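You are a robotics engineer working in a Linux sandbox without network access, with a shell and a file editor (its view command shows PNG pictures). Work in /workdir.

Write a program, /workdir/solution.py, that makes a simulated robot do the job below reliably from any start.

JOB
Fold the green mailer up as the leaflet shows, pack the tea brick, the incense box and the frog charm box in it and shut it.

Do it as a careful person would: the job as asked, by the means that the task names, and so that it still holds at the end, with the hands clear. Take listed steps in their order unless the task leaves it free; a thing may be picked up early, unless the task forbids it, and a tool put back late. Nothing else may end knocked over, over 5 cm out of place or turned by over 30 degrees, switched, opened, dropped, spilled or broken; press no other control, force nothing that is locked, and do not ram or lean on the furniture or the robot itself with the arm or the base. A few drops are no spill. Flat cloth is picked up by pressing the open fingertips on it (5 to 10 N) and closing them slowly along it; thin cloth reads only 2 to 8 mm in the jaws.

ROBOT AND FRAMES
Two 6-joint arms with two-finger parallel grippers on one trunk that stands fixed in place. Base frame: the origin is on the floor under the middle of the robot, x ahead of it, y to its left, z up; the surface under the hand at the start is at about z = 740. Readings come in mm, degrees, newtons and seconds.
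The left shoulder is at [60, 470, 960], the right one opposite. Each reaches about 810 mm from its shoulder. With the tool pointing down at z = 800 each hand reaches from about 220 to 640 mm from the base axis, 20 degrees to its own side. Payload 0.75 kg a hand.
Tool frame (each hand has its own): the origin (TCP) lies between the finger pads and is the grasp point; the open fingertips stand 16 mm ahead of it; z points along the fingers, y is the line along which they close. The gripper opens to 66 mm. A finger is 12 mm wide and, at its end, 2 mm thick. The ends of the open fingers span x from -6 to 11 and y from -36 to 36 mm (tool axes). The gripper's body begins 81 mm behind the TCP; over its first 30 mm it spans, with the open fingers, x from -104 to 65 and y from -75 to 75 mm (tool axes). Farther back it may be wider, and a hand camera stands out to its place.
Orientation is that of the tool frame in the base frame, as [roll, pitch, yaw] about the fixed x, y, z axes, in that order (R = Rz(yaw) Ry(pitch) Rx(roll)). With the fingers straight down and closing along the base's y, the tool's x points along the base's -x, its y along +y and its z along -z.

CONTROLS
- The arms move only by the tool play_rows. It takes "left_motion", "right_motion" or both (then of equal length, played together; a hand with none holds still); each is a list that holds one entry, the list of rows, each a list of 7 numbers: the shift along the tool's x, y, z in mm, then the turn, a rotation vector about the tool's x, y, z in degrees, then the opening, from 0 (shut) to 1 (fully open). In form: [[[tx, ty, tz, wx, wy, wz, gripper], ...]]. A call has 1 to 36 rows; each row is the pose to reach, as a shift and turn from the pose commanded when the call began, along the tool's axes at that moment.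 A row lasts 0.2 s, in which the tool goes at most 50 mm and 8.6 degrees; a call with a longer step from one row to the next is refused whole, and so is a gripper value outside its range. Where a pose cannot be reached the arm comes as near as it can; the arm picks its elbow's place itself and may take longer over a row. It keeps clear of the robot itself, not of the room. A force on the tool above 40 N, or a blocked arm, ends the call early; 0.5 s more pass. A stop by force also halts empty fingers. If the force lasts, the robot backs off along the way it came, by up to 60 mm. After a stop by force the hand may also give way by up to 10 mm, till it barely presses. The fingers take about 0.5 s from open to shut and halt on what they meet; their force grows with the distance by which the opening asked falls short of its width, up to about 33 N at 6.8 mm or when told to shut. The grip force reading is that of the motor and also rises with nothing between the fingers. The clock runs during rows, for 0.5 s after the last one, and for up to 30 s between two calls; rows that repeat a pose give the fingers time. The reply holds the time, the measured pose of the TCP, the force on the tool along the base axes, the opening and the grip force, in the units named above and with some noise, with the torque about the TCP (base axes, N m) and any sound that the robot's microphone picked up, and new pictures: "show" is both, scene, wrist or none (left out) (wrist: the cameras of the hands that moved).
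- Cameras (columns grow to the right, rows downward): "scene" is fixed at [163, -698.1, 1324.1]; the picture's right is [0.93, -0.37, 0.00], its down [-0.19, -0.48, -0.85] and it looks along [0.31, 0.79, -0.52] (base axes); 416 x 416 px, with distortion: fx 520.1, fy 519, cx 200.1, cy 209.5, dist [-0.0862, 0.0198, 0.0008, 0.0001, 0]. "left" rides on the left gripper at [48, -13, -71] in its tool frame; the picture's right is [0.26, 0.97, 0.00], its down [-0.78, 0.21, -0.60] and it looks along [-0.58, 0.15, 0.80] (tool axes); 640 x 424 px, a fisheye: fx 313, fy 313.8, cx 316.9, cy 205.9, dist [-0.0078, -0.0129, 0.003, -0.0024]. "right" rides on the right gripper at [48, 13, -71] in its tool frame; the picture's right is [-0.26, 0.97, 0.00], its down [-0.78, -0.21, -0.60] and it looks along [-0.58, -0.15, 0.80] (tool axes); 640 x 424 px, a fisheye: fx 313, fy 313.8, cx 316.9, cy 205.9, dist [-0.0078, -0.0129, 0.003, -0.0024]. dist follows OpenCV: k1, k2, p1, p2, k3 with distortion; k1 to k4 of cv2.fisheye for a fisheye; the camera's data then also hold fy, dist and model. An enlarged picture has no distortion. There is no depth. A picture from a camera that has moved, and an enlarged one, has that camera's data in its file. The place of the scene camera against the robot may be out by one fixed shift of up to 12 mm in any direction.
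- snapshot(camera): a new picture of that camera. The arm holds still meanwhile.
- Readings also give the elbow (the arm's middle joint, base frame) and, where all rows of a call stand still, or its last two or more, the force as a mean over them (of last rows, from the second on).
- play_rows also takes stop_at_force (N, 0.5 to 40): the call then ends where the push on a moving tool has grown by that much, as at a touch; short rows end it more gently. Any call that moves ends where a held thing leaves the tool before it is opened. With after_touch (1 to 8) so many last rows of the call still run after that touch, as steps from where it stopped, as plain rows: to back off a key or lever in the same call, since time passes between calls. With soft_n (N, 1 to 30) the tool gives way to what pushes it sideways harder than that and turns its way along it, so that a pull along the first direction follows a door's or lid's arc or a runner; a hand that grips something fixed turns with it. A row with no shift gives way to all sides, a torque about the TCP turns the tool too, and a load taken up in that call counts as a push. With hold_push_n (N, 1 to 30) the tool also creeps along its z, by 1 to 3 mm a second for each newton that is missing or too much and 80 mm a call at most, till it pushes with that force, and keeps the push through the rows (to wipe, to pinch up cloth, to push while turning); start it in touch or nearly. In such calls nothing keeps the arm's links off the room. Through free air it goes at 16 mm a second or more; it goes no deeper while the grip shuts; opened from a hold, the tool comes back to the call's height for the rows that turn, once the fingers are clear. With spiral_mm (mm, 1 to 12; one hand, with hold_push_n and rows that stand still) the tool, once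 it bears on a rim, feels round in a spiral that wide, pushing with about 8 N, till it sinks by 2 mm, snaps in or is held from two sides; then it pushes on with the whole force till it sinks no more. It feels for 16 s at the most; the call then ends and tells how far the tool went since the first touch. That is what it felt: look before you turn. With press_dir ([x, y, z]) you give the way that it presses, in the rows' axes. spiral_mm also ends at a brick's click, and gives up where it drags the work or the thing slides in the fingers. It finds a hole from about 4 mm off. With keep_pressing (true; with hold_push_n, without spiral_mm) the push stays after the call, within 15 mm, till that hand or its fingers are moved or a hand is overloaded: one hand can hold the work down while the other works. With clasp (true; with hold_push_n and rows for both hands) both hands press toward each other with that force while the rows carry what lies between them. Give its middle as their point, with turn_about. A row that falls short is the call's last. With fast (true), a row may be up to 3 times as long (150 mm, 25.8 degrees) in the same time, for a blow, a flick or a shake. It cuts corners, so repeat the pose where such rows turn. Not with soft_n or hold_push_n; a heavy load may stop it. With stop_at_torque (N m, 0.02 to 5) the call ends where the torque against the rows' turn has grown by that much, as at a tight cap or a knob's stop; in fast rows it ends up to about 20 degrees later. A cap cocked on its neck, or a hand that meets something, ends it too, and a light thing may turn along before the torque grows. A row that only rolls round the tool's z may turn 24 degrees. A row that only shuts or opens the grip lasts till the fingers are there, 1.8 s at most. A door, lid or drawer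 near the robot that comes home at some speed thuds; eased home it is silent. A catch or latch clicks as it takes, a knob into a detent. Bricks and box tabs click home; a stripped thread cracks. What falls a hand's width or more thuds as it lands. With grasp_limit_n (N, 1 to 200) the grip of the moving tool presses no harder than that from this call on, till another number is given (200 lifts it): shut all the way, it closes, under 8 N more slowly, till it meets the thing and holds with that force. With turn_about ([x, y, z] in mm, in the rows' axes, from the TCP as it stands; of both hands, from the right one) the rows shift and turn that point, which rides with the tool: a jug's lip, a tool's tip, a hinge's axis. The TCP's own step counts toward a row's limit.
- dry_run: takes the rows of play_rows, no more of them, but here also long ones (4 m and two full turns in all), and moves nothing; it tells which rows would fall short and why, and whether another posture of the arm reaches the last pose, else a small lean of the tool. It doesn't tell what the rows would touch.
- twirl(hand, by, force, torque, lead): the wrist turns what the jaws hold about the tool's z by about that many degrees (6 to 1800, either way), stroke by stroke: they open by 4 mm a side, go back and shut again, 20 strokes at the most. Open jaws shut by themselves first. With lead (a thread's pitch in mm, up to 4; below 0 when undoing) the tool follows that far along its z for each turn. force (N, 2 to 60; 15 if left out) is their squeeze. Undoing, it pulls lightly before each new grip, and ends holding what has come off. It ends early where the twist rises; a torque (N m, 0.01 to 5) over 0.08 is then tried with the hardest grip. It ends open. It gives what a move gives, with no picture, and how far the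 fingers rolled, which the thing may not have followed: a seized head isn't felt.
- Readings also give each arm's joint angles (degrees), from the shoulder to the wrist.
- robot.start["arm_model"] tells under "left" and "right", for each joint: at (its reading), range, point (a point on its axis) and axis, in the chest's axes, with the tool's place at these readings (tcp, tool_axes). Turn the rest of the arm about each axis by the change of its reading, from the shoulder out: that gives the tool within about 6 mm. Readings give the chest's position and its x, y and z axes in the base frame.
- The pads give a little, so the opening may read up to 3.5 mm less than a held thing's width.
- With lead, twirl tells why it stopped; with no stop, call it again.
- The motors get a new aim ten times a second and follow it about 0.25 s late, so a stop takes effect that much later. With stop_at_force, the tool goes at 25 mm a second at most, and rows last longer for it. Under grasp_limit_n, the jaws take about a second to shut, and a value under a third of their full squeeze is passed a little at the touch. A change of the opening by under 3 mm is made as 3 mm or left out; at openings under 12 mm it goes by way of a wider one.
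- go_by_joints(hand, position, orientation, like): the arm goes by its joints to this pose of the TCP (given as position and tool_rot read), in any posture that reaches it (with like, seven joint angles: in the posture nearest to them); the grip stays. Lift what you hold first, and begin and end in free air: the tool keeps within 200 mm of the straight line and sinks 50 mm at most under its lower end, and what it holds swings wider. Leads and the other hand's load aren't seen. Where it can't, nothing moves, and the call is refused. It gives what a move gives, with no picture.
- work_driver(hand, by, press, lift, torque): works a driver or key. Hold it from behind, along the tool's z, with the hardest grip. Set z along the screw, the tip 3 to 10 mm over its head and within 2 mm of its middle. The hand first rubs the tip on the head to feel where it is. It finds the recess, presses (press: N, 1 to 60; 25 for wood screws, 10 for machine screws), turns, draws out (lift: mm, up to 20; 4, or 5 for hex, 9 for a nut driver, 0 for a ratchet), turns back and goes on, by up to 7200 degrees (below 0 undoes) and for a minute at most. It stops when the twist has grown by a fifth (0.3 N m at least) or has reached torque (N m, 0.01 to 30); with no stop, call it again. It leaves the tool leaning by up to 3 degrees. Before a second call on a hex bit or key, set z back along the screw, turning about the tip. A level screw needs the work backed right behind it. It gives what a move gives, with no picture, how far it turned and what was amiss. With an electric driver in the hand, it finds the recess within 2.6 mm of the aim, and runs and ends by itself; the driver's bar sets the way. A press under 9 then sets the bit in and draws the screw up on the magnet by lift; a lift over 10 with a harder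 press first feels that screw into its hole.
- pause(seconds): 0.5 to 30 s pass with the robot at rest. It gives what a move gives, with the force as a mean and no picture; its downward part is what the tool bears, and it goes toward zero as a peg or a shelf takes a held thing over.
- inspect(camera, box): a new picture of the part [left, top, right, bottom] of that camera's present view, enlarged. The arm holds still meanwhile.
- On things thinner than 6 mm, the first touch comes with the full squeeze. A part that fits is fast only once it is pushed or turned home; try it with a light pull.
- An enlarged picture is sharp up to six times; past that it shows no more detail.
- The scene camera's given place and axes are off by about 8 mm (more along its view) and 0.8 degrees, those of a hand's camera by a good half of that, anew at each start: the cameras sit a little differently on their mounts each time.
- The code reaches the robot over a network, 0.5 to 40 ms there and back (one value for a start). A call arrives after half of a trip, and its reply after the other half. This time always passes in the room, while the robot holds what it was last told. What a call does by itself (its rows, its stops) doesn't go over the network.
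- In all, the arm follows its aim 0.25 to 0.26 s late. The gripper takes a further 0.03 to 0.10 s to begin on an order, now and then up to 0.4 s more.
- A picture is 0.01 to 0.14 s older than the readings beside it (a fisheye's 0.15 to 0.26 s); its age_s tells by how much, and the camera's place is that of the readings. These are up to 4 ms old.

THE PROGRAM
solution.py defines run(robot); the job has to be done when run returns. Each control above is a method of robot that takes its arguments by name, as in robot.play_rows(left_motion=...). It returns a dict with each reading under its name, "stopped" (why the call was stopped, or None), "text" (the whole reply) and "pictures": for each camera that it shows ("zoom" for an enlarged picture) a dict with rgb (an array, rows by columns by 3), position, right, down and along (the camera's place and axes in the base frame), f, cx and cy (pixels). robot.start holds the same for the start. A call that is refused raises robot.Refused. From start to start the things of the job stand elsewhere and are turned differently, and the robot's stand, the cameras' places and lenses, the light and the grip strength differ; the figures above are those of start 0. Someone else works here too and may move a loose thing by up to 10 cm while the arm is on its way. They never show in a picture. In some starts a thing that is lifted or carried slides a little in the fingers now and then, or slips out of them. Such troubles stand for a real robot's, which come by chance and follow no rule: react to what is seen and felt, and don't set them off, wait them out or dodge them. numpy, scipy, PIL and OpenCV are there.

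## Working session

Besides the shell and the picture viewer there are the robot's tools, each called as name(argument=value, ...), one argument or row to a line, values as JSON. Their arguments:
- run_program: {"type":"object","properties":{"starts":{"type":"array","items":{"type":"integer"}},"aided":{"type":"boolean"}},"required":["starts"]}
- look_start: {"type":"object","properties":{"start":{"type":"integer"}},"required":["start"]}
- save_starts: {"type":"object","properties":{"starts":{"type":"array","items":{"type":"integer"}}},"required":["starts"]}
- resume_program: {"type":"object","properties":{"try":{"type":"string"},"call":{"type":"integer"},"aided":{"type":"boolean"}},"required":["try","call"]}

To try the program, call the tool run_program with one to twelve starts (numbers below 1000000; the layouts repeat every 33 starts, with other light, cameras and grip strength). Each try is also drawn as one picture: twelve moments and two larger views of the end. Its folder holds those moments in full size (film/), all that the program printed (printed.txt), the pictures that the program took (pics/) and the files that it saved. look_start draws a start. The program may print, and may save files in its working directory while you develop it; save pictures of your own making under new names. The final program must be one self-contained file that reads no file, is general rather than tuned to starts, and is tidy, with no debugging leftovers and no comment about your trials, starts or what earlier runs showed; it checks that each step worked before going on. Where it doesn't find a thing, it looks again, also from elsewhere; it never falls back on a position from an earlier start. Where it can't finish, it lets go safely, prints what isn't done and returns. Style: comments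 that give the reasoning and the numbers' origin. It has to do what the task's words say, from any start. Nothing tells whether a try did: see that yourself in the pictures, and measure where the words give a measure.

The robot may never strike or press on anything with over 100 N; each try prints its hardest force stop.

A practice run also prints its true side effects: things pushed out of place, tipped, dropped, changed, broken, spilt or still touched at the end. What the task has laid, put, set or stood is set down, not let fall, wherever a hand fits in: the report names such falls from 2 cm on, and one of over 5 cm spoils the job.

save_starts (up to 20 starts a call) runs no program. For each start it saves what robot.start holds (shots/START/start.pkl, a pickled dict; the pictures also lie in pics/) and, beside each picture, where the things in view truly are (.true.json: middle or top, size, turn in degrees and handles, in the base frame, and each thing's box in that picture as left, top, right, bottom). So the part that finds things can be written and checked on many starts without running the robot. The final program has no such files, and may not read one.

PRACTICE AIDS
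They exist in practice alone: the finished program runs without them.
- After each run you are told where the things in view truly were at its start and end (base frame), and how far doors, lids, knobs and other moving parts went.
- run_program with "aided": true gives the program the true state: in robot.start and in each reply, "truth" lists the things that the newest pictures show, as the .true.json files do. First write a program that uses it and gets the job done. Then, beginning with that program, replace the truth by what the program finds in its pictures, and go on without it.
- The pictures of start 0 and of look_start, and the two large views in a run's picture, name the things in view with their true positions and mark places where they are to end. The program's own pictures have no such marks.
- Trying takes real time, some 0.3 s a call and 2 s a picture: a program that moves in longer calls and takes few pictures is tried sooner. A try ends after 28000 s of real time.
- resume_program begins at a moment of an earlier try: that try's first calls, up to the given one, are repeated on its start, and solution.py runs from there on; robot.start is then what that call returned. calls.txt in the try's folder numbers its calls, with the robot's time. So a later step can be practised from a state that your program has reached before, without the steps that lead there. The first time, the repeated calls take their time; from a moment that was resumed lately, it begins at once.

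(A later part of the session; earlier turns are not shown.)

View /workdir/runs/126_start140/film.png

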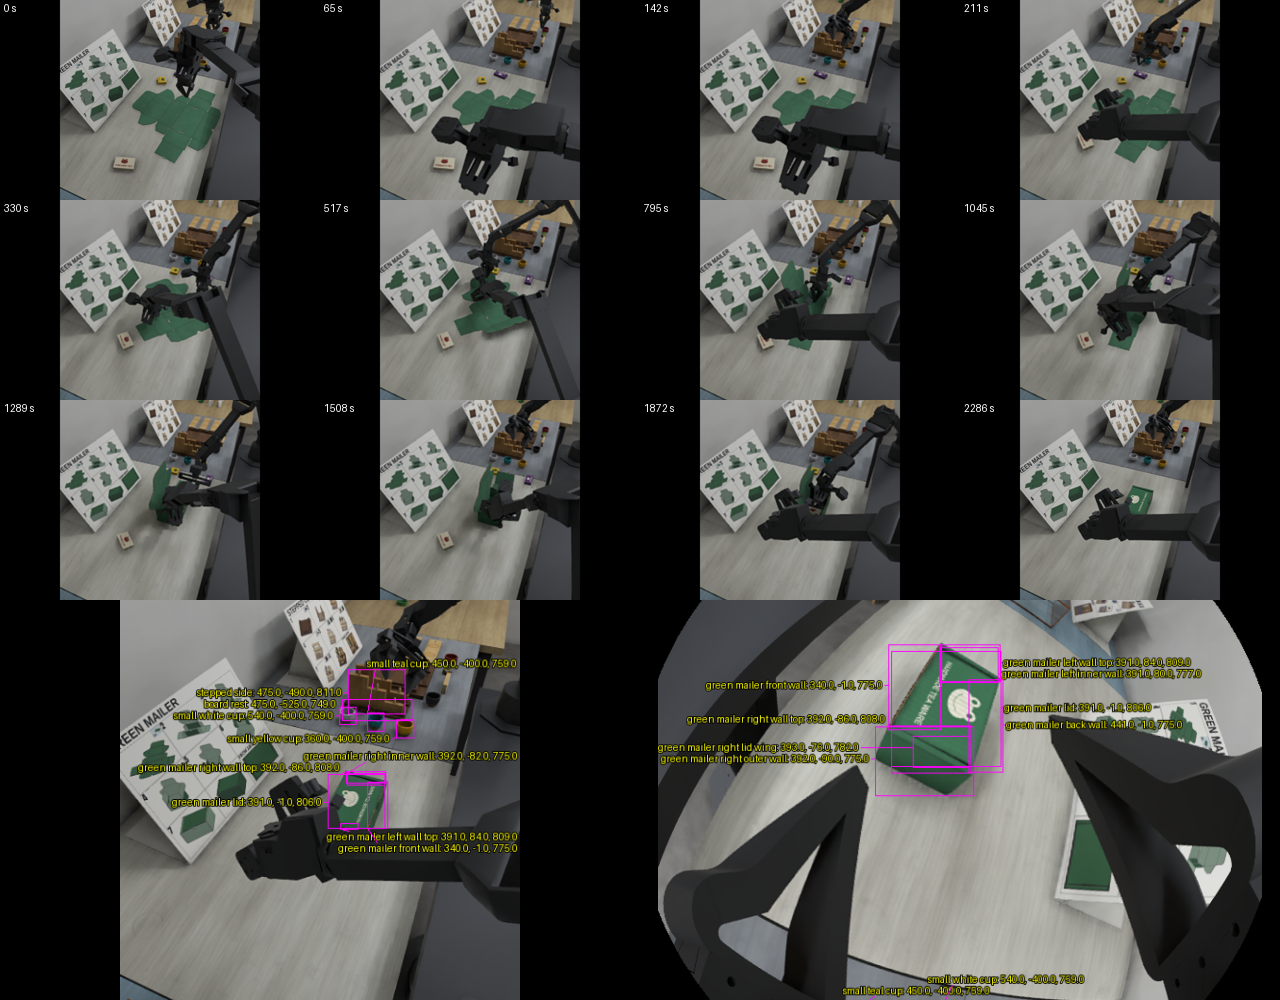

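run_program(
  starts=[134,136,141,142,143,144,145,146,147,148,149,150],
)

```text
start 134: the program ran to its end; ended at 1925 s after 652 calls; force stops 0; side effects: none; picture: runs/127_start134/film.png
truly, at the start (base frame, mm): green mailer middle [245.0, -103.0, 741.0], turned -92.0 degrees; tea brick middle [529.0, 277.0, 748.0], turned 173.0 degrees; green mailer inside top [249.0, -103.0, 743.0], turned -92.0 degrees; incense box middle [540.0, -205.0, 748.0], turned -133.0 degrees; frog charm box middle [553.0, -331.0, 748.0], turned 160.0 degrees; green mailer left back ear middle [331.0, 1.0, 741.0], turned to 0.0 degrees (shut 90.0, open 0.0); green mailer left wall top middle [250.0, 56.0, 741.0], turned to -0.0 degrees (shut 90.0, open 0.0); green mailer left inner wall middle [251.0, 91.0, 741.0], turned to -0.0 degrees (shut 90.0, open 0.0); green mailer left lid wing middle [414.0, -7.0, 741.0], turned to 0.0 degrees (shut 90.0, open 0.0); green mailer left outer wall middle [249.0, 19.0, 741.0], turned to -0.0 degrees (shut 90.0, open 0.0); green mailer back wall middle [329.0, -106.0, 741.0], turned to -0.0 degrees (shut 90.0, open 0.0); green mailer left front ear middle [166.0, 6.0, 741.0], turned to -0.0 degrees (shut 90.0, open 0.0); green mailer lid middle [411.0, -108.0, 741.0], turned to -0.0 degrees (shut 90.0, open 0.0); green mailer right lid wing middle [408.0, -210.0, 741.0], turned to 0.0 degrees (shut 90.0, open 0.0); green mailer tuck flap middle [490.0, -111.0, 741.0], turned to -0.0 degrees (shut 90.0, open 0.0); green mailer right back ear middle [324.0, -213.0, 741.0], turned to 0.0 degrees (shut 90.0, open 0.0)
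truly, at the end (base frame, mm): green mailer right wall top middle [395.0, -81.0, 808.0], turned to 90.7 degrees (shut 90.0, open 0.0); green mailer left wall top middle [389.0, 90.0, 808.0], turned to 94.9 degrees (shut 90.0, open 0.0); green mailer right outer wall middle [395.0, -84.0, 775.0], turned to 89.6 degrees (shut 90.0, open 0.0); green mailer right lid wing middle [397.0, -71.0, 782.0], turned to 94.0 degrees (shut 90.0, open 0.0); green mailer right inner wall middle [395.0, -77.0, 776.0], turned to 88.6 degrees (shut 90.0, open 0.0); green mailer left outer wall middle [389.0, 93.0, 775.0], turned to 89.6 degrees (shut 90.0, open 0.0); green mailer left lid wing middle [392.0, 80.0, 782.0], turned to 93.5 degrees (shut 90.0, open 0.0); green mailer left inner wall middle [390.0, 86.0, 775.0], turned to 84.5 degrees (shut 90.0, open 0.0); green mailer lid middle [392.0, 5.0, 806.0], turned to 91.5 degrees (shut 90.0, open 0.0); green mailer front wall middle [341.0, 3.0, 775.0], turned to 89.2 degrees (shut 90.0, open 0.0); green mailer tuck flap middle [344.0, 3.0, 774.0], turned to 88.1 degrees (shut 90.0, open 0.0); green mailer back wall middle [442.0, 6.0, 775.0], turned to 91.1 degrees (shut 90.0, open 0.0); small teal cup middle [400.0, -500.0, 759.0], turned -90.0 degrees; small yellow cup middle [310.0, -500.0, 759.0], turned -90.0 degrees; white mug lid middle [295.0, 490.0, 755.0], turned -90.0 degrees; small white cup middle [490.0, -500.0, 759.0], turned -90.0 degrees
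truly, parts that move: green mailer left back ear turns from 90 (shut) to 0 (open) degrees: 0 at the start, -28.6 to 171.1 on the way, 89.4 at the end; green mailer left wall top turns from 90 (shut) to 0 (open) degrees: -0 at the start, -0.8 to 116.8 on the way, 94.9 at the end; green mailer left inner wall turns from 90 (shut) to 0 (open) degrees: -0 at the start, -0 to 112.2 on the way, 84.5 at the end; green mailer left lid wing turns from 90 (shut) to 0 (open) degrees: 0 at the start, 0 to 169.6 on the way, 93.5 at the end; green mailer left outer wall turns from 90 (shut) to 0 (open) degrees: -0 at the start, -1.2 to 90.7 on the way, 89.6 at the end; green mailer back wall turns from 90 (shut) to 0 (open) degrees: -0 at the start, -0 to 149.1 on the way, 91.1 at the end; green mailer left front ear turns from 90 (shut) to 0 (open) degrees: -0 at the start, -28.4 to 172 on the way, 89.4 at the end; green mailer lid turns from 90 (shut) to 0 (open) degrees: -0 at the start, -2.4 to 91.5 on the way, 91.5 at the end
The mailer is folded, packed and shut.

start 136: the program ran to its end; ended at 2117 s after 719 calls; force stops 0; side effects: none; picture: runs/127_start136/film.png
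truly, at the start (base frame, mm): green mailer middle [314.0, -37.0, 741.0], turned -107.0 degrees; tea brick middle [591.0, 302.0, 748.0], turned -176.0 degrees; green mailer inside top [318.0, -38.0, 743.0], turned -107.0 degrees; incense box middle [591.0, -298.0, 748.0], turned 76.0 degrees; frog charm box middle [505.0, -339.0, 748.0], turned -179.0 degrees; green mailer left outer wall middle [350.0, 79.0, 741.0], turned to -0.0 degrees (shut 90.0, open 0.0); green mailer left wall top middle [360.0, 115.0, 741.0], turned to -0.0 degrees (shut 90.0, open 0.0); green mailer left back ear middle [424.0, 41.0, 741.0], turned to 0.0 degrees (shut 90.0, open 0.0); green mailer left front ear middle [266.0, 89.0, 741.0], turned to -0.0 degrees (shut 90.0, open 0.0); green mailer left inner wall middle [371.0, 149.0, 741.0], turned to -0.0 degrees (shut 90.0, open 0.0); green mailer back wall middle [394.0, -62.0, 741.0], turned to -0.0 degrees (shut 90.0, open 0.0); green mailer front wall middle [234.0, -13.0, 741.0], turned to 0.0 degrees (shut 90.0, open 0.0); green mailer left lid wing middle [502.0, 11.0, 741.0], turned to 0.0 degrees (shut 90.0, open 0.0); green mailer right inner wall middle [257.0, -224.0, 741.0], turned to -0.0 degrees (shut 90.0, open 0.0); green mailer lid middle [473.0, -86.0, 741.0], turned to -0.0 degrees (shut 90.0, open 0.0); green mailer right back ear middle [362.0, -164.0, 741.0], turned to 0.0 degrees (shut 90.0, open 0.0)
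truly, at the end (base frame, mm): green mailer right wall top middle [403.0, -90.0, 808.0], turned to 94.8 degrees (shut 90.0, open 0.0); green mailer right outer wall middle [404.0, -93.0, 775.0], turned to 89.6 degrees (shut 90.0, open 0.0); green mailer right lid wing middle [405.0, -81.0, 782.0], turned to 91.5 degrees (shut 90.0, open 0.0); green mailer left wall top middle [391.0, 80.0, 808.0], turned to 94.9 degrees (shut 90.0, open 0.0); green mailer right inner wall middle [403.0, -86.0, 775.0], turned to 84.6 degrees (shut 90.0, open 0.0); green mailer left outer wall middle [390.0, 84.0, 775.0], turned to 89.6 degrees (shut 90.0, open 0.0); green mailer left lid wing middle [393.0, 71.0, 782.0], turned to 92.3 degrees (shut 90.0, open 0.0); green mailer left inner wall middle [391.0, 76.0, 775.0], turned to 84.5 degrees (shut 90.0, open 0.0); green mailer lid middle [397.0, -5.0, 806.0], turned to 91.5 degrees (shut 90.0, open 0.0); green mailer front wall middle [346.0, -8.0, 775.0], turned to 89.2 degrees (shut 90.0, open 0.0); green mailer tuck flap middle [349.0, -8.0, 774.0], turned to 88.1 degrees (shut 90.0, open 0.0); green mailer back wall middle [447.0, -1.0, 775.0], turned to 91.1 degrees (shut 90.0, open 0.0); small yellow cup middle [360.0, -500.0, 759.0], turned -90.0 degrees; white mug lid middle [345.0, 490.0, 755.0], turned -90.0 degrees; small teal cup middle [450.0, -500.0, 759.0], turned -90.0 degrees; small white cup middle [540.0, -500.0, 759.0], turned -90.0 degrees
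truly, parts that move: green mailer left outer wall turns from 90 (shut) to 0 (open) degrees: -0 at the start, -0.1 to 90.4 on the way, 89.6 at the end; green mailer left wall top turns from 90 (shut) to 0 (open) degrees: -0 at the start, -0.6 to 111.6 on the way, 94.9 at the end; green mailer left back ear turns from 90 (shut) to 0 (open) degrees: 0 at the start, -29.4 to 170.2 on the way, 89.5 at the end; green mailer left front ear turns from 90 (shut) to 0 (open) degrees: -0 at the start, -25.8 to 172 on the way, 89.4 at the end; green mailer left inner wall turns from 90 (shut) to 0 (open) degrees: -0 at the start, -0 to 109.6 on the way, 84.5 at the end; green mailer back wall turns from 90 (shut) to 0 (open) degrees: -0 at the start, -0 to 149.3 on the way, 91.1 at the end; green mailer front wall turns from 90 (shut) to 0 (open) degrees: 0 at the start, 0 to 148.1 on the way, 89.2 at the end; green mailer left lid wing turns from 90 (shut) to 0 (open) degrees: 0 at the start, 0 to 167.8 on the way, 92.3 at the end
The mailer is folded, packed and shut.

start 141: the program ran to its end; ended at 2040 s after 708 calls; force stops 0; side effects: none; picture: runs/127_start141/film.png
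truly, at the start (base frame, mm): green mailer middle [341.0, -35.0, 741.0], turned -89.0 degrees; tea brick middle [485.0, 315.0, 748.0], turned 140.0 degrees; green mailer inside top [345.0, -35.0, 743.0], turned -89.0 degrees; incense box middle [612.0, -179.0, 748.0], turned 156.0 degrees; frog charm box middle [458.0, -210.0, 748.0], turned -148.0 degrees; green mailer right inner wall middle [346.0, -230.0, 741.0], turned to -0.0 degrees (shut 90.0, open 0.0); green mailer right wall top middle [345.0, -194.0, 741.0], turned to -0.0 degrees (shut 90.0, open 0.0); green mailer right back ear middle [426.0, -140.0, 741.0], turned to 0.0 degrees (shut 90.0, open 0.0); green mailer right outer wall middle [344.0, -157.0, 741.0], turned to -0.0 degrees (shut 90.0, open 0.0); green mailer right lid wing middle [509.0, -132.0, 741.0], turned to 0.0 degrees (shut 90.0, open 0.0); small yellow cup middle [410.0, -450.0, 759.0], turned -90.0 degrees; green mailer right front ear middle [261.0, -144.0, 741.0], turned to -0.0 degrees (shut 90.0, open 0.0); small teal cup middle [500.0, -450.0, 759.0], turned -90.0 degrees; green mailer left front ear middle [256.0, 70.0, 741.0], turned to -0.0 degrees (shut 90.0, open 0.0); green mailer left outer wall middle [338.0, 87.0, 741.0], turned to -0.0 degrees (shut 90.0, open 0.0); green mailer back wall middle [425.0, -33.0, 741.0], turned to -0.0 degrees (shut 90.0, open 0.0)
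truly, at the end (base frame, mm): green mailer right wall top middle [407.0, -83.0, 808.0], turned to 94.8 degrees (shut 90.0, open 0.0); green mailer left wall top middle [417.0, 87.0, 808.0], turned to 94.9 degrees (shut 90.0, open 0.0); green mailer right outer wall middle [406.0, -86.0, 775.0], turned to 89.6 degrees (shut 90.0, open 0.0); green mailer right lid wing middle [409.0, -75.0, 782.0], turned to 89.1 degrees (shut 90.0, open 0.0); green mailer left outer wall middle [418.0, 91.0, 775.0], turned to 89.6 degrees (shut 90.0, open 0.0); green mailer right inner wall middle [407.0, -79.0, 775.0], turned to 84.5 degrees (shut 90.0, open 0.0); green mailer left lid wing middle [419.0, 78.0, 782.0], turned to 93.9 degrees (shut 90.0, open 0.0); green mailer left inner wall middle [417.0, 84.0, 775.0], turned to 84.5 degrees (shut 90.0, open 0.0); green mailer lid middle [412.0, 2.0, 806.0], turned to 91.5 degrees (shut 90.0, open 0.0); green mailer front wall middle [361.0, 6.0, 775.0], turned to 89.2 degrees (shut 90.0, open 0.0); green mailer tuck flap middle [364.0, 5.0, 774.0], turned to 88.1 degrees (shut 90.0, open 0.0); green mailer back wall middle [462.0, -1.0, 775.0], turned to 91.1 degrees (shut 90.0, open 0.0); small yellow cup middle [410.0, -450.0, 759.0], turned -90.0 degrees; small teal cup middle [500.0, -450.0, 759.0], turned -90.0 degrees; small white cup middle [590.0, -450.0, 759.0], turned -90.0 degrees; white mug lid middle [395.0, 540.0, 755.0], turned -90.0 degrees
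truly, parts that move: green mailer right inner wall turns from 90 (shut) to 0 (open) degrees: -0 at the start, -0 to 111.1 on the way, 84.5 at the end; green mailer right wall top turns from 90 (shut) to 0 (open) degrees: -0 at the start, -0.4 to 110.6 on the way, 94.8 at the end; green mailer right back ear turns from 90 (shut) to 0 (open) degrees: 0 at the start, -28.7 to 168.5 on the way, 89.5 at the end; green mailer right outer wall turns from 90 (shut) to 0 (open) degrees: -0 at the start, -0.1 to 90.4 on the way, 89.6 at the end; green mailer right lid wing turns from 90 (shut) to 0 (open) degrees: 0 at the start, 0 to 166.3 on the way, 89.1 at the end; green mailer right front ear turns from 90 (shut) to 0 (open) degrees: -0 at the start, -31.2 to 172 on the way, 89.4 at the end; green mailer left front ear turns from 90 (shut) to 0 (open) degrees: -0 at the start, -31.2 to 172 on the way, 89.4 at the end; green mailer left outer wall turns from 90 (shut) to 0 (open) degrees: -0 at the start, -0 to 90.5 on the way, 89.6 at the end
The mailer is folded, packed and shut.

start 142: the program ran to its end; ended at 1962 s after 657 calls; force stops 0; side effects: none; picture: runs/127_start142/film.png
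truly, at the start (base frame, mm): green mailer middle [307.0, 91.0, 741.0], turned -106.0 degrees; tea brick middle [493.0, 356.0, 748.0], turned 175.0 degrees; green mailer inside top [311.0, 90.0, 743.0], turned -106.0 degrees; incense box middle [469.0, -150.0, 748.0], turned -18.0 degrees; frog charm box middle [554.0, -191.0, 748.0], turned -7.0 degrees; green mailer right inner wall middle [252.0, -95.0, 741.0], turned to -0.0 degrees (shut 90.0, open 0.0); green mailer right back ear middle [356.0, -35.0, 741.0], turned to 0.0 degrees (shut 90.0, open 0.0); green mailer right wall top middle [262.0, -61.0, 741.0], turned to -0.0 degrees (shut 90.0, open 0.0); green mailer right outer wall middle [272.0, -26.0, 741.0], turned to -0.0 degrees (shut 90.0, open 0.0); green mailer right lid wing middle [437.0, -53.0, 741.0], turned to 0.0 degrees (shut 90.0, open 0.0); green mailer left outer wall middle [341.0, 208.0, 741.0], turned to -0.0 degrees (shut 90.0, open 0.0); green mailer left front ear middle [258.0, 218.0, 741.0], turned to -0.0 degrees (shut 90.0, open 0.0); green mailer front wall middle [227.0, 115.0, 741.0], turned to 0.0 degrees (shut 90.0, open 0.0); green mailer left wall top middle [352.0, 244.0, 741.0], turned to -0.0 degrees (shut 90.0, open 0.0); green mailer left back ear middle [416.0, 171.0, 741.0], turned to 0.0 degrees (shut 90.0, open 0.0); green mailer back wall middle [387.0, 68.0, 741.0], turned to -0.0 degrees (shut 90.0, open 0.0)
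truly, at the end (base frame, mm): green mailer left wall top middle [391.0, 83.0, 808.0], turned to 94.8 degrees (shut 90.0, open 0.0); green mailer right wall top middle [409.0, -86.0, 808.0], turned to 94.9 degrees (shut 90.0, open 0.0); green mailer left outer wall middle [391.0, 86.0, 775.0], turned to 89.6 degrees (shut 90.0, open 0.0); green mailer left lid wing middle [394.0, 75.0, 782.0], turned to 91.3 degrees (shut 90.0, open 0.0); green mailer right outer wall middle [410.0, -90.0, 775.0], turned to 89.6 degrees (shut 90.0, open 0.0); green mailer left inner wall middle [392.0, 79.0, 775.0], turned to 84.6 degrees (shut 90.0, open 0.0); green mailer right lid wing middle [410.0, -78.0, 782.0], turned to 89.2 degrees (shut 90.0, open 0.0); green mailer right inner wall middle [409.0, -82.0, 775.0], turned to 84.5 degrees (shut 90.0, open 0.0); green mailer lid middle [401.0, -2.0, 806.0], turned to 91.5 degrees (shut 90.0, open 0.0); small yellow cup middle [360.0, -400.0, 759.0], turned -90.0 degrees; small teal cup middle [450.0, -400.0, 759.0], turned -90.0 degrees; green mailer front wall middle [350.0, -7.0, 775.0], turned to 89.2 degrees (shut 90.0, open 0.0); green mailer back wall middle [450.0, 4.0, 775.0], turned to 91.1 degrees (shut 90.0, open 0.0); small white cup middle [540.0, -400.0, 759.0], turned -90.0 degrees; stepped side middle [475.0, -490.0, 811.0], turned -90.0 degrees; board rest middle [475.0, -525.0, 749.0], turned -90.0 degrees
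truly, parts that move: green mailer right inner wall turns from 90 (shut) to 0 (open) degrees: -0 at the start, -0 to 111 on the way, 84.5 at the end; green mailer right back ear turns from 90 (shut) to 0 (open) degrees: 0 at the start, -30.7 to 169.8 on the way, 89.5 at the end; green mailer right wall top turns from 90 (shut) to 0 (open) degrees: -0 at the start, -0.1 to 107.9 on the way, 94.9 at the end; green mailer right outer wall turns from 90 (shut) to 0 (open) degrees: -0 at the start, -0 to 90.4 on the way, 89.6 at the end; green mailer right lid wing turns from 90 (shut) to 0 (open) degrees: 0 at the start, 0 to 168.4 on the way, 89.2 at the end; green mailer left outer wall turns from 90 (shut) to 0 (open) degrees: -0 at the start, -0 to 90.6 on the way, 89.6 at the end; green mailer left front ear turns from 90 (shut) to 0 (open) degrees: -0 at the start, -28.4 to 172 on the way, 89.4 at the end; green mailer front wall turns from 90 (shut) to 0 (open) degrees: 0 at the start, 0 to 149.2 on the way, 89.2 at the end
The mailer is folded, packed and shut.

start 143: the program ran to its end; ended at 2080 s after 702 calls; force stops 0; side effects: none; picture: runs/127_start143/film.png
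truly, at the start (base frame, mm): green mailer middle [301.0, -23.0, 741.0], turned -68.0 degrees; tea brick middle [598.0, 186.0, 748.0], turned -117.0 degrees; green mailer inside top [305.0, -21.0, 743.0], turned -68.0 degrees; incense box middle [499.0, -149.0, 748.0], turned 130.0 degrees; frog charm box middle [533.0, -332.0, 748.0], turned -91.0 degrees; green mailer left back ear middle [338.0, 107.0, 741.0], turned to 0.0 degrees (shut 90.0, open 0.0); green mailer right inner wall middle [373.0, -204.0, 741.0], turned to -0.0 degrees (shut 90.0, open 0.0); green mailer left outer wall middle [256.0, 90.0, 741.0], turned to -0.0 degrees (shut 90.0, open 0.0); green mailer left lid wing middle [417.0, 133.0, 741.0], turned to 0.0 degrees (shut 90.0, open 0.0); green mailer right wall top middle [360.0, -170.0, 741.0], turned to -0.0 degrees (shut 90.0, open 0.0); green mailer left wall top middle [242.0, 125.0, 741.0], turned to -0.0 degrees (shut 90.0, open 0.0); green mailer back wall middle [379.0, 8.0, 741.0], turned to -0.0 degrees (shut 90.0, open 0.0); green mailer right outer wall middle [346.0, -136.0, 741.0], turned to -0.0 degrees (shut 90.0, open 0.0); green mailer left inner wall middle [229.0, 158.0, 741.0], turned to -0.0 degrees (shut 90.0, open 0.0); green mailer right front ear middle [264.0, -153.0, 741.0], turned to -0.0 degrees (shut 90.0, open 0.0); green mailer lid middle [456.0, 39.0, 741.0], turned to -0.0 degrees (shut 90.0, open 0.0)
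truly, at the end (base frame, mm): green mailer left wall top middle [400.0, 85.0, 809.0], turned to 88.0 degrees (shut 90.0, open 0.0); green mailer right wall top middle [401.0, -85.0, 808.0], turned to 94.8 degrees (shut 90.0, open 0.0); green mailer left outer wall middle [400.0, 89.0, 775.0], turned to 89.6 degrees (shut 90.0, open 0.0); green mailer right outer wall middle [401.0, -88.0, 775.0], turned to 89.6 degrees (shut 90.0, open 0.0); green mailer left lid wing middle [402.0, 76.0, 782.0], turned to 92.8 degrees (shut 90.0, open 0.0); green mailer right lid wing middle [403.0, -76.0, 782.0], turned to 92.2 degrees (shut 90.0, open 0.0); green mailer left inner wall middle [400.0, 82.0, 776.0], turned to 91.4 degrees (shut 90.0, open 0.0); green mailer right inner wall middle [401.0, -81.0, 775.0], turned to 84.6 degrees (shut 90.0, open 0.0); green mailer lid middle [401.0, 0.0, 806.0], turned to 91.5 degrees (shut 90.0, open 0.0); green mailer front wall middle [349.0, 0.0, 775.0], turned to 89.2 degrees (shut 90.0, open 0.0); green mailer tuck flap middle [352.0, 0.0, 774.0], turned to 88.1 degrees (shut 90.0, open 0.0); green mailer back wall middle [450.0, 1.0, 775.0], turned to 91.1 degrees (shut 90.0, open 0.0); white mug lid middle [345.0, 490.0, 755.0], turned -90.0 degrees; small yellow cup middle [360.0, -500.0, 759.0], turned -90.0 degrees; small teal cup middle [450.0, -500.0, 759.0], turned -90.0 degrees; small white cup middle [540.0, -500.0, 759.0], turned -90.0 degrees
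truly, parts that move: green mailer left back ear turns from 90 (shut) to 0 (open) degrees: 0 at the start, -27.5 to 171.2 on the way, 89.5 at the end; green mailer right inner wall turns from 90 (shut) to 0 (open) degrees: -0 at the start, -0 to 115.3 on the way, 84.6 at the end; green mailer left outer wall turns from 90 (shut) to 0 (open) degrees: -0 at the start, -0 to 90.6 on the way, 89.6 at the end; green mailer left lid wing turns from 90 (shut) to 0 (open) degrees: 0 at the start, 0 to 169.4 on the way, 92.8 at the end; green mailer right wall top turns from 90 (shut) to 0 (open) degrees: -0 at the start, -0.2 to 107.1 on the way, 94.8 at the end; green mailer left wall top turns from 90 (shut) to 0 (open) degrees: -0 at the start, -0.1 to 88.3 on the way, 88 at the end; green mailer back wall turns from 90 (shut) to 0 (open) degrees: -0 at the start, -0 to 148.5 on the way, 91.1 at the end; green mailer right outer wall turns from 90 (shut) to 0 (open) degrees: -0 at the start, -0 to 90.4 on the way, 89.6 at the end
The mailer is folded, packed and shut.

start 144: the program ran to its end; ended at 2023 s after 690 calls; force stops 0; side effects: none; picture: runs/127_start144/film.png
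truly, at the start (base frame, mm): green mailer middle [287.0, -28.0, 741.0], turned -94.0 degrees; tea brick middle [461.0, 264.0, 748.0], turned -96.0 degrees; green mailer inside top [291.0, -28.0, 743.0], turned -94.0 degrees; incense box middle [529.0, -182.0, 748.0], turned 126.0 degrees; frog charm box middle [403.0, -250.0, 748.0], turned -151.0 degrees; green mailer left wall top middle [298.0, 130.0, 741.0], turned to -0.0 degrees (shut 90.0, open 0.0); green mailer left outer wall middle [296.0, 94.0, 741.0], turned to -0.0 degrees (shut 90.0, open 0.0); green mailer left inner wall middle [301.0, 166.0, 741.0], turned to -0.0 degrees (shut 90.0, open 0.0); green mailer left back ear middle [377.0, 73.0, 741.0], turned to 0.0 degrees (shut 90.0, open 0.0); green mailer left front ear middle [212.0, 84.0, 741.0], turned to -0.0 degrees (shut 90.0, open 0.0); green mailer left lid wing middle [460.0, 62.0, 741.0], turned to 0.0 degrees (shut 90.0, open 0.0); green mailer back wall middle [371.0, -34.0, 741.0], turned to -0.0 degrees (shut 90.0, open 0.0); green mailer right outer wall middle [279.0, -150.0, 741.0], turned to -0.0 degrees (shut 90.0, open 0.0); green mailer front wall middle [204.0, -22.0, 741.0], turned to 0.0 degrees (shut 90.0, open 0.0); green mailer right wall top middle [277.0, -187.0, 741.0], turned to -0.0 degrees (shut 90.0, open 0.0); green mailer right back ear middle [362.0, -141.0, 741.0], turned to 0.0 degrees (shut 90.0, open 0.0)
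truly, at the end (base frame, mm): green mailer right wall top middle [401.0, -99.0, 808.0], turned to 93.6 degrees (shut 90.0, open 0.0); green mailer left wall top middle [405.0, 72.0, 809.0], turned to 89.9 degrees (shut 90.0, open 0.0); green mailer right outer wall middle [401.0, -102.0, 775.0], turned to 89.6 degrees (shut 90.0, open 0.0); green mailer left outer wall middle [405.0, 75.0, 775.0], turned to 89.6 degrees (shut 90.0, open 0.0); green mailer right lid wing middle [404.0, -89.0, 782.0], turned to 92.8 degrees (shut 90.0, open 0.0); green mailer right inner wall middle [401.0, -95.0, 775.0], turned to 85.7 degrees (shut 90.0, open 0.0); green mailer left lid wing middle [407.0, 62.0, 782.0], turned to 94.1 degrees (shut 90.0, open 0.0); green mailer left inner wall middle [405.0, 68.0, 776.0], turned to 89.5 degrees (shut 90.0, open 0.0); green mailer lid middle [404.0, -14.0, 806.0], turned to 91.5 degrees (shut 90.0, open 0.0); green mailer front wall middle [352.0, -12.0, 775.0], turned to 89.2 degrees (shut 90.0, open 0.0); green mailer tuck flap middle [355.0, -13.0, 774.0], turned to 88.1 degrees (shut 90.0, open 0.0); green mailer back wall middle [453.0, -15.0, 775.0], turned to 91.1 degrees (shut 90.0, open 0.0); small teal cup middle [400.0, -450.0, 759.0], turned -90.0 degrees; small yellow cup middle [310.0, -450.0, 759.0], turned -90.0 degrees; small white cup middle [490.0, -450.0, 759.0], turned -90.0 degrees; stepped side middle [425.0, -540.0, 811.0], turned -90.0 degrees
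truly, parts that move: green mailer left wall top turns from 90 (shut) to 0 (open) degrees: -0 at the start, -0.2 to 90.3 on the way, 89.9 at the end; green mailer left outer wall turns from 90 (shut) to 0 (open) degrees: -0 at the start, -2.3 to 90.5 on the way, 89.6 at the end; green mailer left inner wall turns from 90 (shut) to 0 (open) degrees: -0 at the start, -0 to 111.9 on the way, 89.5 at the end; green mailer left back ear turns from 90 (shut) to 0 (open) degrees: 0 at the start, -32.1 to 169.8 on the way, 89.4 at the end; green mailer left front ear turns from 90 (shut) to 0 (open) degrees: -0 at the start, -30.6 to 171.1 on the way, 89.4 at the end; green mailer left lid wing turns from 90 (shut) to 0 (open) degrees: 0 at the start, 0 to 169.7 on the way, 94.1 at the end; green mailer back wall turns from 90 (shut) to 0 (open) degrees: -0 at the start, -0 to 150.1 on the way, 91.1 at the end; green mailer right outer wall turns from 90 (shut) to 0 (open) degrees: -0 at the start, -0 to 90.4 on the way, 89.6 at the end
The mailer is folded, packed and shut.

start 145: the program ran to its end; ended at 1983 s after 672 calls; force stops 0; side effects: none; picture: runs/127_start145/film.png
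truly, at the start (base frame, mm): green mailer middle [338.0, 37.0, 741.0], turned -81.0 degrees; tea brick middle [495.0, 279.0, 748.0], turned -47.0 degrees; green mailer inside top [342.0, 38.0, 743.0], turned -81.0 degrees; incense box middle [460.0, -281.0, 748.0], turned 114.0 degrees; frog charm box middle [507.0, -137.0, 748.0], turned 34.0 degrees; green mailer left back ear middle [402.0, 156.0, 741.0], turned to 0.0 degrees (shut 90.0, open 0.0); green mailer left wall top middle [312.0, 194.0, 741.0], turned to -0.0 degrees (shut 90.0, open 0.0); green mailer left outer wall middle [318.0, 157.0, 741.0], turned to -0.0 degrees (shut 90.0, open 0.0); green mailer left inner wall middle [306.0, 229.0, 741.0], turned to -0.0 degrees (shut 90.0, open 0.0); green mailer left lid wing middle [485.0, 164.0, 741.0], turned to 0.0 degrees (shut 90.0, open 0.0); green mailer back wall middle [421.0, 51.0, 741.0], turned to -0.0 degrees (shut 90.0, open 0.0); green mailer left front ear middle [239.0, 129.0, 741.0], turned to -0.0 degrees (shut 90.0, open 0.0); green mailer lid middle [502.0, 64.0, 741.0], turned to -0.0 degrees (shut 90.0, open 0.0); green mailer right wall top middle [364.0, -120.0, 741.0], turned to -0.0 degrees (shut 90.0, open 0.0); green mailer right inner wall middle [370.0, -155.0, 741.0], turned to -0.0 degrees (shut 90.0, open 0.0); green mailer right outer wall middle [358.0, -84.0, 741.0], turned to -0.0 degrees (shut 90.0, open 0.0)
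truly, at the end (base frame, mm): green mailer left wall top middle [419.0, 102.0, 808.0], turned to 94.8 degrees (shut 90.0, open 0.0); green mailer right wall top middle [403.0, -68.0, 808.0], turned to 94.9 degrees (shut 90.0, open 0.0); green mailer left outer wall middle [420.0, 105.0, 775.0], turned to 89.6 degrees (shut 90.0, open 0.0); green mailer left lid wing middle [420.0, 92.0, 782.0], turned to 93.1 degrees (shut 90.0, open 0.0); green mailer left inner wall middle [419.0, 98.0, 775.0], turned to 84.5 degrees (shut 90.0, open 0.0); green mailer right outer wall middle [402.0, -71.0, 775.0], turned to 89.6 degrees (shut 90.0, open 0.0); green mailer right lid wing middle [406.0, -60.0, 782.0], turned to 90.1 degrees (shut 90.0, open 0.0); green mailer right inner wall middle [403.0, -64.0, 775.0], turned to 84.5 degrees (shut 90.0, open 0.0); green mailer lid middle [411.0, 17.0, 806.0], turned to 91.5 degrees (shut 90.0, open 0.0); green mailer front wall middle [360.0, 22.0, 775.0], turned to 89.2 degrees (shut 90.0, open 0.0); green mailer tuck flap middle [363.0, 22.0, 774.0], turned to 88.1 degrees (shut 90.0, open 0.0); green mailer back wall middle [461.0, 12.0, 775.0], turned to 91.1 degrees (shut 90.0, open 0.0); small teal cup middle [400.0, -450.0, 759.0], turned -90.0 degrees; small yellow cup middle [310.0, -450.0, 759.0], turned -90.0 degrees; small white cup middle [490.0, -450.0, 759.0], turned -90.0 degrees; stepped side middle [425.0, -540.0, 811.0], turned -90.0 degrees
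truly, parts that move: green mailer left back ear turns from 90 (shut) to 0 (open) degrees: 0 at the start, -28.8 to 171.8 on the way, 89.5 at the end; green mailer left wall top turns from 90 (shut) to 0 (open) degrees: -0 at the start, -0.7 to 111.4 on the way, 94.8 at the end; green mailer left outer wall turns from 90 (shut) to 0 (open) degrees: -0 at the start, -0 to 90.4 on the way, 89.6 at the end; green mailer left inner wall turns from 90 (shut) to 0 (open) degrees: -0 at the start, -0 to 110 on the way, 84.5 at the end; green mailer left lid wing turns from 90 (shut) to 0 (open) degrees: 0 at the start, -1.5 to 172 on the way, 93.1 at the end; green mailer back wall turns from 90 (shut) to 0 (open) degrees: -0 at the start, -0 to 149.1 on the way, 91.1 at the end; green mailer left front ear turns from 90 (shut) to 0 (open) degrees: -0 at the start, -29.9 to 171.7 on the way, 89.4 at the end; green mailer lid turns from 90 (shut) to 0 (open) degrees: -0 at the start, -2.6 to 91.5 on the way, 91.5 at the end
The mailer is folded, packed and shut.

start 146: the program ran to its end; ended at 2242 s after 783 calls; force stops 0; side effects: none; picture: runs/127_start146/film.png
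truly, at the start (base frame, mm): green mailer middle [336.0, 28.0, 741.0], turned -83.0 degrees; tea brick middle [613.0, 257.0, 748.0], turned -56.0 degrees; green mailer inside top [340.0, 29.0, 743.0], turned -83.0 degrees; incense box middle [611.0, -247.0, 748.0], turned 165.0 degrees; frog charm box middle [409.0, -309.0, 748.0], turned 163.0 degrees; green mailer right wall top middle [357.0, -129.0, 741.0], turned to -0.0 degrees (shut 90.0, open 0.0); green mailer right inner wall middle [361.0, -165.0, 741.0], turned to -0.0 degrees (shut 90.0, open 0.0); green mailer right outer wall middle [352.0, -93.0, 741.0], turned to -0.0 degrees (shut 90.0, open 0.0); green mailer right front ear middle [268.0, -89.0, 741.0], turned to -0.0 degrees (shut 90.0, open 0.0); green mailer right back ear middle [432.0, -68.0, 741.0], turned to 0.0 degrees (shut 90.0, open 0.0); green mailer front wall middle [253.0, 17.0, 741.0], turned to 0.0 degrees (shut 90.0, open 0.0); green mailer back wall middle [420.0, 39.0, 741.0], turned to -0.0 degrees (shut 90.0, open 0.0); green mailer right lid wing middle [514.0, -51.0, 741.0], turned to 0.0 degrees (shut 90.0, open 0.0); green mailer left front ear middle [240.0, 124.0, 741.0], turned to -0.0 degrees (shut 90.0, open 0.0); green mailer left outer wall middle [320.0, 149.0, 741.0], turned to -0.0 degrees (shut 90.0, open 0.0); green mailer left wall top middle [316.0, 186.0, 741.0], turned to -0.0 degrees (shut 90.0, open 0.0)
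truly, at the end (base frame, mm): green mailer right wall top middle [409.0, -90.0, 808.0], turned to 94.9 degrees (shut 90.0, open 0.0); green mailer left wall top middle [407.0, 81.0, 808.0], turned to 94.8 degrees (shut 90.0, open 0.0); green mailer right outer wall middle [409.0, -93.0, 775.0], turned to 89.6 degrees (shut 90.0, open 0.0); green mailer left outer wall middle [407.0, 84.0, 775.0], turned to 89.6 degrees (shut 90.0, open 0.0); green mailer right lid wing middle [411.0, -82.0, 782.0], turned to 89.2 degrees (shut 90.0, open 0.0); green mailer left lid wing middle [409.0, 72.0, 782.0], turned to 91.2 degrees (shut 90.0, open 0.0); green mailer right inner wall middle [409.0, -86.0, 775.0], turned to 84.5 degrees (shut 90.0, open 0.0); green mailer left inner wall middle [407.0, 77.0, 775.0], turned to 84.6 degrees (shut 90.0, open 0.0); green mailer lid middle [408.0, -5.0, 806.0], turned to 91.5 degrees (shut 90.0, open 0.0); green mailer front wall middle [357.0, -5.0, 775.0], turned to 89.2 degrees (shut 90.0, open 0.0); green mailer tuck flap middle [360.0, -5.0, 774.0], turned to 88.1 degrees (shut 90.0, open 0.0); green mailer back wall middle [458.0, -4.0, 775.0], turned to 91.1 degrees (shut 90.0, open 0.0); white mug lid middle [345.0, 490.0, 755.0], turned -90.0 degrees; small yellow cup middle [360.0, -500.0, 759.0], turned -90.0 degrees; small teal cup middle [450.0, -500.0, 759.0], turned -90.0 degrees; small white cup middle [540.0, -500.0, 759.0], turned -90.0 degrees
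truly, parts that move: green mailer right wall top turns from 90 (shut) to 0 (open) degrees: -0 at the start, -0.8 to 114.9 on the way, 94.9 at the end; green mailer right inner wall turns from 90 (shut) to 0 (open) degrees: -0 at the start, -0 to 109.5 on the way, 84.5 at the end; green mailer right outer wall turns from 90 (shut) to 0 (open) degrees: -0 at the start, -0.3 to 90.4 on the way, 89.6 at the end; green mailer right front ear turns from 90 (shut) to 0 (open) degrees: -0 at the start, -25.5 to 171.6 on the way, 89.4 at the end; green mailer right back ear turns from 90 (shut) to 0 (open) degrees: 0 at the start, -28.6 to 170.3 on the way, 89.5 at the end; green mailer front wall turns from 90 (shut) to 0 (open) degrees: 0 at the start, 0 to 147.8 on the way, 89.2 at the end; green mailer back wall turns from 90 (shut) to 0 (open) degrees: -0 at the start, -0 to 149.1 on the way, 91.1 at the end; green mailer right lid wing turns from 90 (shut) to 0 (open) degrees: 0 at the start, 0 to 166 on the way, 89.2 at the end
A setback in packing the incense box: a move was cut short: stopped in row 9 (right hand): the held thing left the tool; the commanded pose is now the measured one.
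The mailer is folded, packed and shut.

start 147: the program ran to its end; ended at 2078 s after 710 calls; force stops 0; side effects: none; picture: runs/127_start147/film.png
truly, at the start (base frame, mm): green mailer middle [300.0, 86.0, 741.0], turned -83.0 degrees; tea brick middle [506.0, 316.0, 748.0], turned 121.0 degrees; green mailer inside top [304.0, 87.0, 743.0], turned -83.0 degrees; incense box middle [563.0, -66.0, 748.0], turned -23.0 degrees; frog charm box middle [420.0, -176.0, 748.0], turned 163.0 degrees; green mailer right inner wall middle [323.0, -107.0, 741.0], turned to -0.0 degrees (shut 90.0, open 0.0); green mailer right wall top middle [319.0, -71.0, 741.0], turned to -0.0 degrees (shut 90.0, open 0.0); green mailer right outer wall middle [315.0, -35.0, 741.0], turned to -0.0 degrees (shut 90.0, open 0.0); green mailer right back ear middle [395.0, -10.0, 741.0], turned to 0.0 degrees (shut 90.0, open 0.0); green mailer left back ear middle [369.0, 203.0, 741.0], turned to 0.0 degrees (shut 90.0, open 0.0); green mailer left wall top middle [281.0, 244.0, 741.0], turned to -0.0 degrees (shut 90.0, open 0.0); green mailer left outer wall middle [285.0, 207.0, 741.0], turned to -0.0 degrees (shut 90.0, open 0.0); green mailer right front ear middle [231.0, -30.0, 741.0], turned to -0.0 degrees (shut 90.0, open 0.0); green mailer left inner wall middle [277.0, 280.0, 741.0], turned to -0.0 degrees (shut 90.0, open 0.0); green mailer left lid wing middle [452.0, 207.0, 741.0], turned to 0.0 degrees (shut 90.0, open 0.0); green mailer left front ear middle [205.0, 183.0, 741.0], turned to -0.0 degrees (shut 90.0, open 0.0)
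truly, at the end (base frame, mm): green mailer left wall top middle [387.0, 82.0, 808.0], turned to 94.1 degrees (shut 90.0, open 0.0); green mailer right wall top middle [389.0, -88.0, 809.0], turned to 87.2 degrees (shut 90.0, open 0.0); green mailer left outer wall middle [387.0, 85.0, 775.0], turned to 89.6 degrees (shut 90.0, open 0.0); green mailer left lid wing middle [390.0, 72.0, 782.0], turned to 94.5 degrees (shut 90.0, open 0.0); green mailer left inner wall middle [388.0, 78.0, 775.0], turned to 85.2 degrees (shut 90.0, open 0.0); green mailer right outer wall middle [389.0, -92.0, 775.0], turned to 89.6 degrees (shut 90.0, open 0.0); green mailer right lid wing middle [391.0, -78.0, 782.0], turned to 94.1 degrees (shut 90.0, open 0.0); green mailer right inner wall middle [389.0, -85.0, 776.0], turned to 92.2 degrees (shut 90.0, open 0.0); green mailer lid middle [389.0, -3.0, 806.0], turned to 91.5 degrees (shut 90.0, open 0.0); small yellow cup middle [360.0, -400.0, 759.0], turned -90.0 degrees; small teal cup middle [450.0, -400.0, 759.0], turned -90.0 degrees; green mailer front wall middle [337.0, -4.0, 775.0], turned to 89.2 degrees (shut 90.0, open 0.0); green mailer back wall middle [438.0, -3.0, 775.0], turned to 91.1 degrees (shut 90.0, open 0.0); small white cup middle [540.0, -400.0, 759.0], turned -90.0 degrees; stepped side middle [475.0, -490.0, 811.0], turned -90.0 degrees; board rest middle [475.0, -525.0, 749.0], turned -90.0 degrees
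truly, parts that move: green mailer right inner wall turns from 90 (shut) to 0 (open) degrees: -0 at the start, -0 to 110.8 on the way, 92.2 at the end; green mailer right wall top turns from 90 (shut) to 0 (open) degrees: -0 at the start, -0.2 to 98 on the way, 87.2 at the end; green mailer right outer wall turns from 90 (shut) to 0 (open) degrees: -0 at the start, -0 to 90.4 on the way, 89.6 at the end; green mailer right back ear turns from 90 (shut) to 0 (open) degrees: 0 at the start, -30.2 to 166.5 on the way, 89.4 at the end; green mailer left back ear turns from 90 (shut) to 0 (open) degrees: 0 at the start, -30.2 to 172 on the way, 89.6 at the end; green mailer left wall top turns from 90 (shut) to 0 (open) degrees: -0 at the start, -0.5 to 115.6 on the way, 94.1 at the end; green mailer left outer wall turns from 90 (shut) to 0 (open) degrees: -0 at the start, -0 to 90.4 on the way, 89.6 at the end; green mailer right front ear turns from 90 (shut) to 0 (open) degrees: -0 at the start, -29.1 to 171.5 on the way, 89.4 at the end
The mailer is folded, packed and shut.

start 148: the program ran to its end; ended at 4 s after 3 calls; force stops 0; side effects: none; picture: runs/127_start148/film.png
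truly, at the start (base frame, mm): green mailer middle [330.0, -129.0, 741.0], turned -86.0 degrees; tea brick middle [437.0, 205.0, 748.0], turned -101.0 degrees; green mailer inside top [334.0, -129.0, 743.0], turned -86.0 degrees; incense box middle [341.0, -417.0, 748.0], turned -5.0 degrees; frog charm box middle [468.0, -385.0, 748.0], turned -30.0 degrees; green mailer left outer wall middle [321.0, -8.0, 741.0], turned to -0.0 degrees (shut 90.0, open 0.0); green mailer left back ear middle [404.0, -16.0, 741.0], turned to 0.0 degrees (shut 90.0, open 0.0); green mailer left wall top middle [318.0, 29.0, 741.0], turned to -0.0 degrees (shut 90.0, open 0.0); green mailer left inner wall middle [315.0, 65.0, 741.0], turned to -0.0 degrees (shut 90.0, open 0.0); green mailer left front ear middle [240.0, -29.0, 741.0], turned to -0.0 degrees (shut 90.0, open 0.0); green mailer right inner wall middle [345.0, -323.0, 741.0], turned to -0.0 degrees (shut 90.0, open 0.0); green mailer back wall middle [414.0, -123.0, 741.0], turned to -0.0 degrees (shut 90.0, open 0.0); green mailer left lid wing middle [488.0, -15.0, 741.0], turned to 0.0 degrees (shut 90.0, open 0.0); green mailer right wall top middle [342.0, -288.0, 741.0], turned to -0.0 degrees (shut 90.0, open 0.0); green mailer front wall middle [247.0, -136.0, 741.0], turned to 0.0 degrees (shut 90.0, open 0.0); small teal cup middle [400.0, -550.0, 759.0], turned -90.0 degrees
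truly, at the end (base frame, mm): green mailer middle [330.0, -129.0, 741.0], turned -86.0 degrees; tea brick middle [437.0, 205.0, 748.0], turned -101.0 degrees; green mailer inside top [334.0, -129.0, 743.0], turned -86.0 degrees; incense box middle [341.0, -417.0, 748.0], turned -5.0 degrees; frog charm box middle [468.0, -385.0, 748.0], turned -30.0 degrees; green mailer left outer wall middle [321.0, -8.0, 741.0], turned to -0.0 degrees (shut 90.0, open 0.0); green mailer left back ear middle [404.0, -16.0, 741.0], turned to 0.0 degrees (shut 90.0, open 0.0); green mailer left wall top middle [318.0, 29.0, 741.0], turned to -0.0 degrees (shut 90.0, open 0.0); green mailer left inner wall middle [315.0, 65.0, 741.0], turned to -0.0 degrees (shut 90.0, open 0.0); green mailer left front ear middle [240.0, -29.0, 741.0], turned to -0.0 degrees (shut 90.0, open 0.0); green mailer back wall middle [414.0, -123.0, 741.0], turned to -0.0 degrees (shut 90.0, open 0.0); small yellow cup middle [310.0, -550.0, 759.0], turned -90.0 degrees; green mailer left lid wing middle [488.0, -15.0, 741.0], turned to 0.0 degrees (shut 90.0, open 0.0); small teal cup middle [400.0, -550.0, 759.0], turned -90.0 degrees; green mailer front wall middle [247.0, -136.0, 741.0], turned to 0.0 degrees (shut 90.0, open 0.0); green mailer right inner wall middle [345.0, -323.0, 741.0], turned to -0.0 degrees (shut 90.0, open 0.0)
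truly, parts that move: green mailer left outer wall turns from 90 (shut) to 0 (open) degrees: -0 at the start, -0 to -0 on the way, -0 at the end; green mailer left back ear turns from 90 (shut) to 0 (open) degrees: 0 at the start, 0 to 0 on the way, 0 at the end; green mailer left wall top turns from 90 (shut) to 0 (open) degrees: -0 at the start, -0 to -0 on the way, -0 at the end; green mailer left inner wall turns from 90 (shut) to 0 (open) degrees: -0 at the start, -0 to -0 on the way, -0 at the end; green mailer left front ear turns from 90 (shut) to 0 (open) degrees: -0 at the start, -0 to -0 on the way, -0 at the end; green mailer right inner wall turns from 90 (shut) to 0 (open) degrees: -0 at the start, -0 to -0 on the way, -0 at the end; green mailer back wall turns from 90 (shut) to 0 (open) degrees: -0 at the start, -0 to -0 on the way, -0 at the end; green mailer left lid wing turns from 90 (shut) to 0 (open) degrees: 0 at the start, 0 to 0 on the way, 0 at the end
Gave up: no free way for the left hand. Not done: finding the mailer, finding the three boxes, making room, raising the front and back walls, folding the ears in, making the side walls, packing the three boxes, shutting the mailer.
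The hands are not clear: 'NoneType' object has no attribute 'yaw'.

start 149: the program ran to its end; ended at 1985 s after 681 calls; force stops 0; side effects: none; picture: runs/127_start149/film.png
truly, at the start (base frame, mm): green mailer middle [382.0, -42.0, 741.0], turned -116.0 degrees; tea brick middle [390.0, 269.0, 748.0], turned 23.0 degrees; green mailer inside top [385.0, -43.0, 743.0], turned -116.0 degrees; incense box middle [407.0, -294.0, 748.0], turned 151.0 degrees; frog charm box middle [547.0, -289.0, 748.0], turned -166.0 degrees; green mailer right inner wall middle [296.0, -217.0, 741.0], turned to -0.0 degrees (shut 90.0, open 0.0); green mailer right back ear middle [409.0, -174.0, 741.0], turned to 0.0 degrees (shut 90.0, open 0.0); green mailer left front ear middle [355.0, 91.0, 741.0], turned to -0.0 degrees (shut 90.0, open 0.0); green mailer right lid wing middle [486.0, -206.0, 741.0], turned to 0.0 degrees (shut 90.0, open 0.0); green mailer right wall top middle [312.0, -184.0, 741.0], turned to -0.0 degrees (shut 90.0, open 0.0); green mailer front wall middle [307.0, -5.0, 741.0], turned to 0.0 degrees (shut 90.0, open 0.0); green mailer left outer wall middle [435.0, 68.0, 741.0], turned to -0.0 degrees (shut 90.0, open 0.0); green mailer right outer wall middle [328.0, -151.0, 741.0], turned to -0.0 degrees (shut 90.0, open 0.0); green mailer left wall top middle [452.0, 101.0, 741.0], turned to -0.0 degrees (shut 90.0, open 0.0); green mailer left inner wall middle [467.0, 133.0, 741.0], turned to -0.0 degrees (shut 90.0, open 0.0); green mailer left back ear middle [503.0, 18.0, 741.0], turned to 0.0 degrees (shut 90.0, open 0.0)
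truly, at the end (base frame, mm): green mailer right wall top middle [394.0, -83.0, 808.0], turned to 92.3 degrees (shut 90.0, open 0.0); green mailer left wall top middle [387.0, 87.0, 808.0], turned to 94.8 degrees (shut 90.0, open 0.0); green mailer right outer wall middle [395.0, -87.0, 775.0], turned to 89.6 degrees (shut 90.0, open 0.0); green mailer left outer wall middle [387.0, 90.0, 775.0], turned to 89.6 degrees (shut 90.0, open 0.0); green mailer right lid wing middle [396.0, -74.0, 782.0], turned to 92.0 degrees (shut 90.0, open 0.0); green mailer right inner wall middle [394.0, -80.0, 776.0], turned to 87.1 degrees (shut 90.0, open 0.0); green mailer left lid wing middle [389.0, 77.0, 782.0], turned to 93.7 degrees (shut 90.0, open 0.0); green mailer left inner wall middle [387.0, 83.0, 775.0], turned to 84.6 degrees (shut 90.0, open 0.0); green mailer lid middle [391.0, 2.0, 806.0], turned to 91.5 degrees (shut 90.0, open 0.0); green mailer front wall middle [340.0, 0.0, 775.0], turned to 89.2 degrees (shut 90.0, open 0.0); green mailer tuck flap middle [343.0, 0.0, 774.0], turned to 88.1 degrees (shut 90.0, open 0.0); green mailer back wall middle [441.0, 4.0, 775.0], turned to 91.1 degrees (shut 90.0, open 0.0); white mug lid middle [395.0, 440.0, 755.0], turned -90.0 degrees; steel infuser middle [395.0, 530.0, 760.0], turned -90.0 degrees; clear cover middle [540.0, 515.0, 796.0], turned -90.0 degrees; small yellow cup middle [410.0, -550.0, 759.0], turned -90.0 degrees
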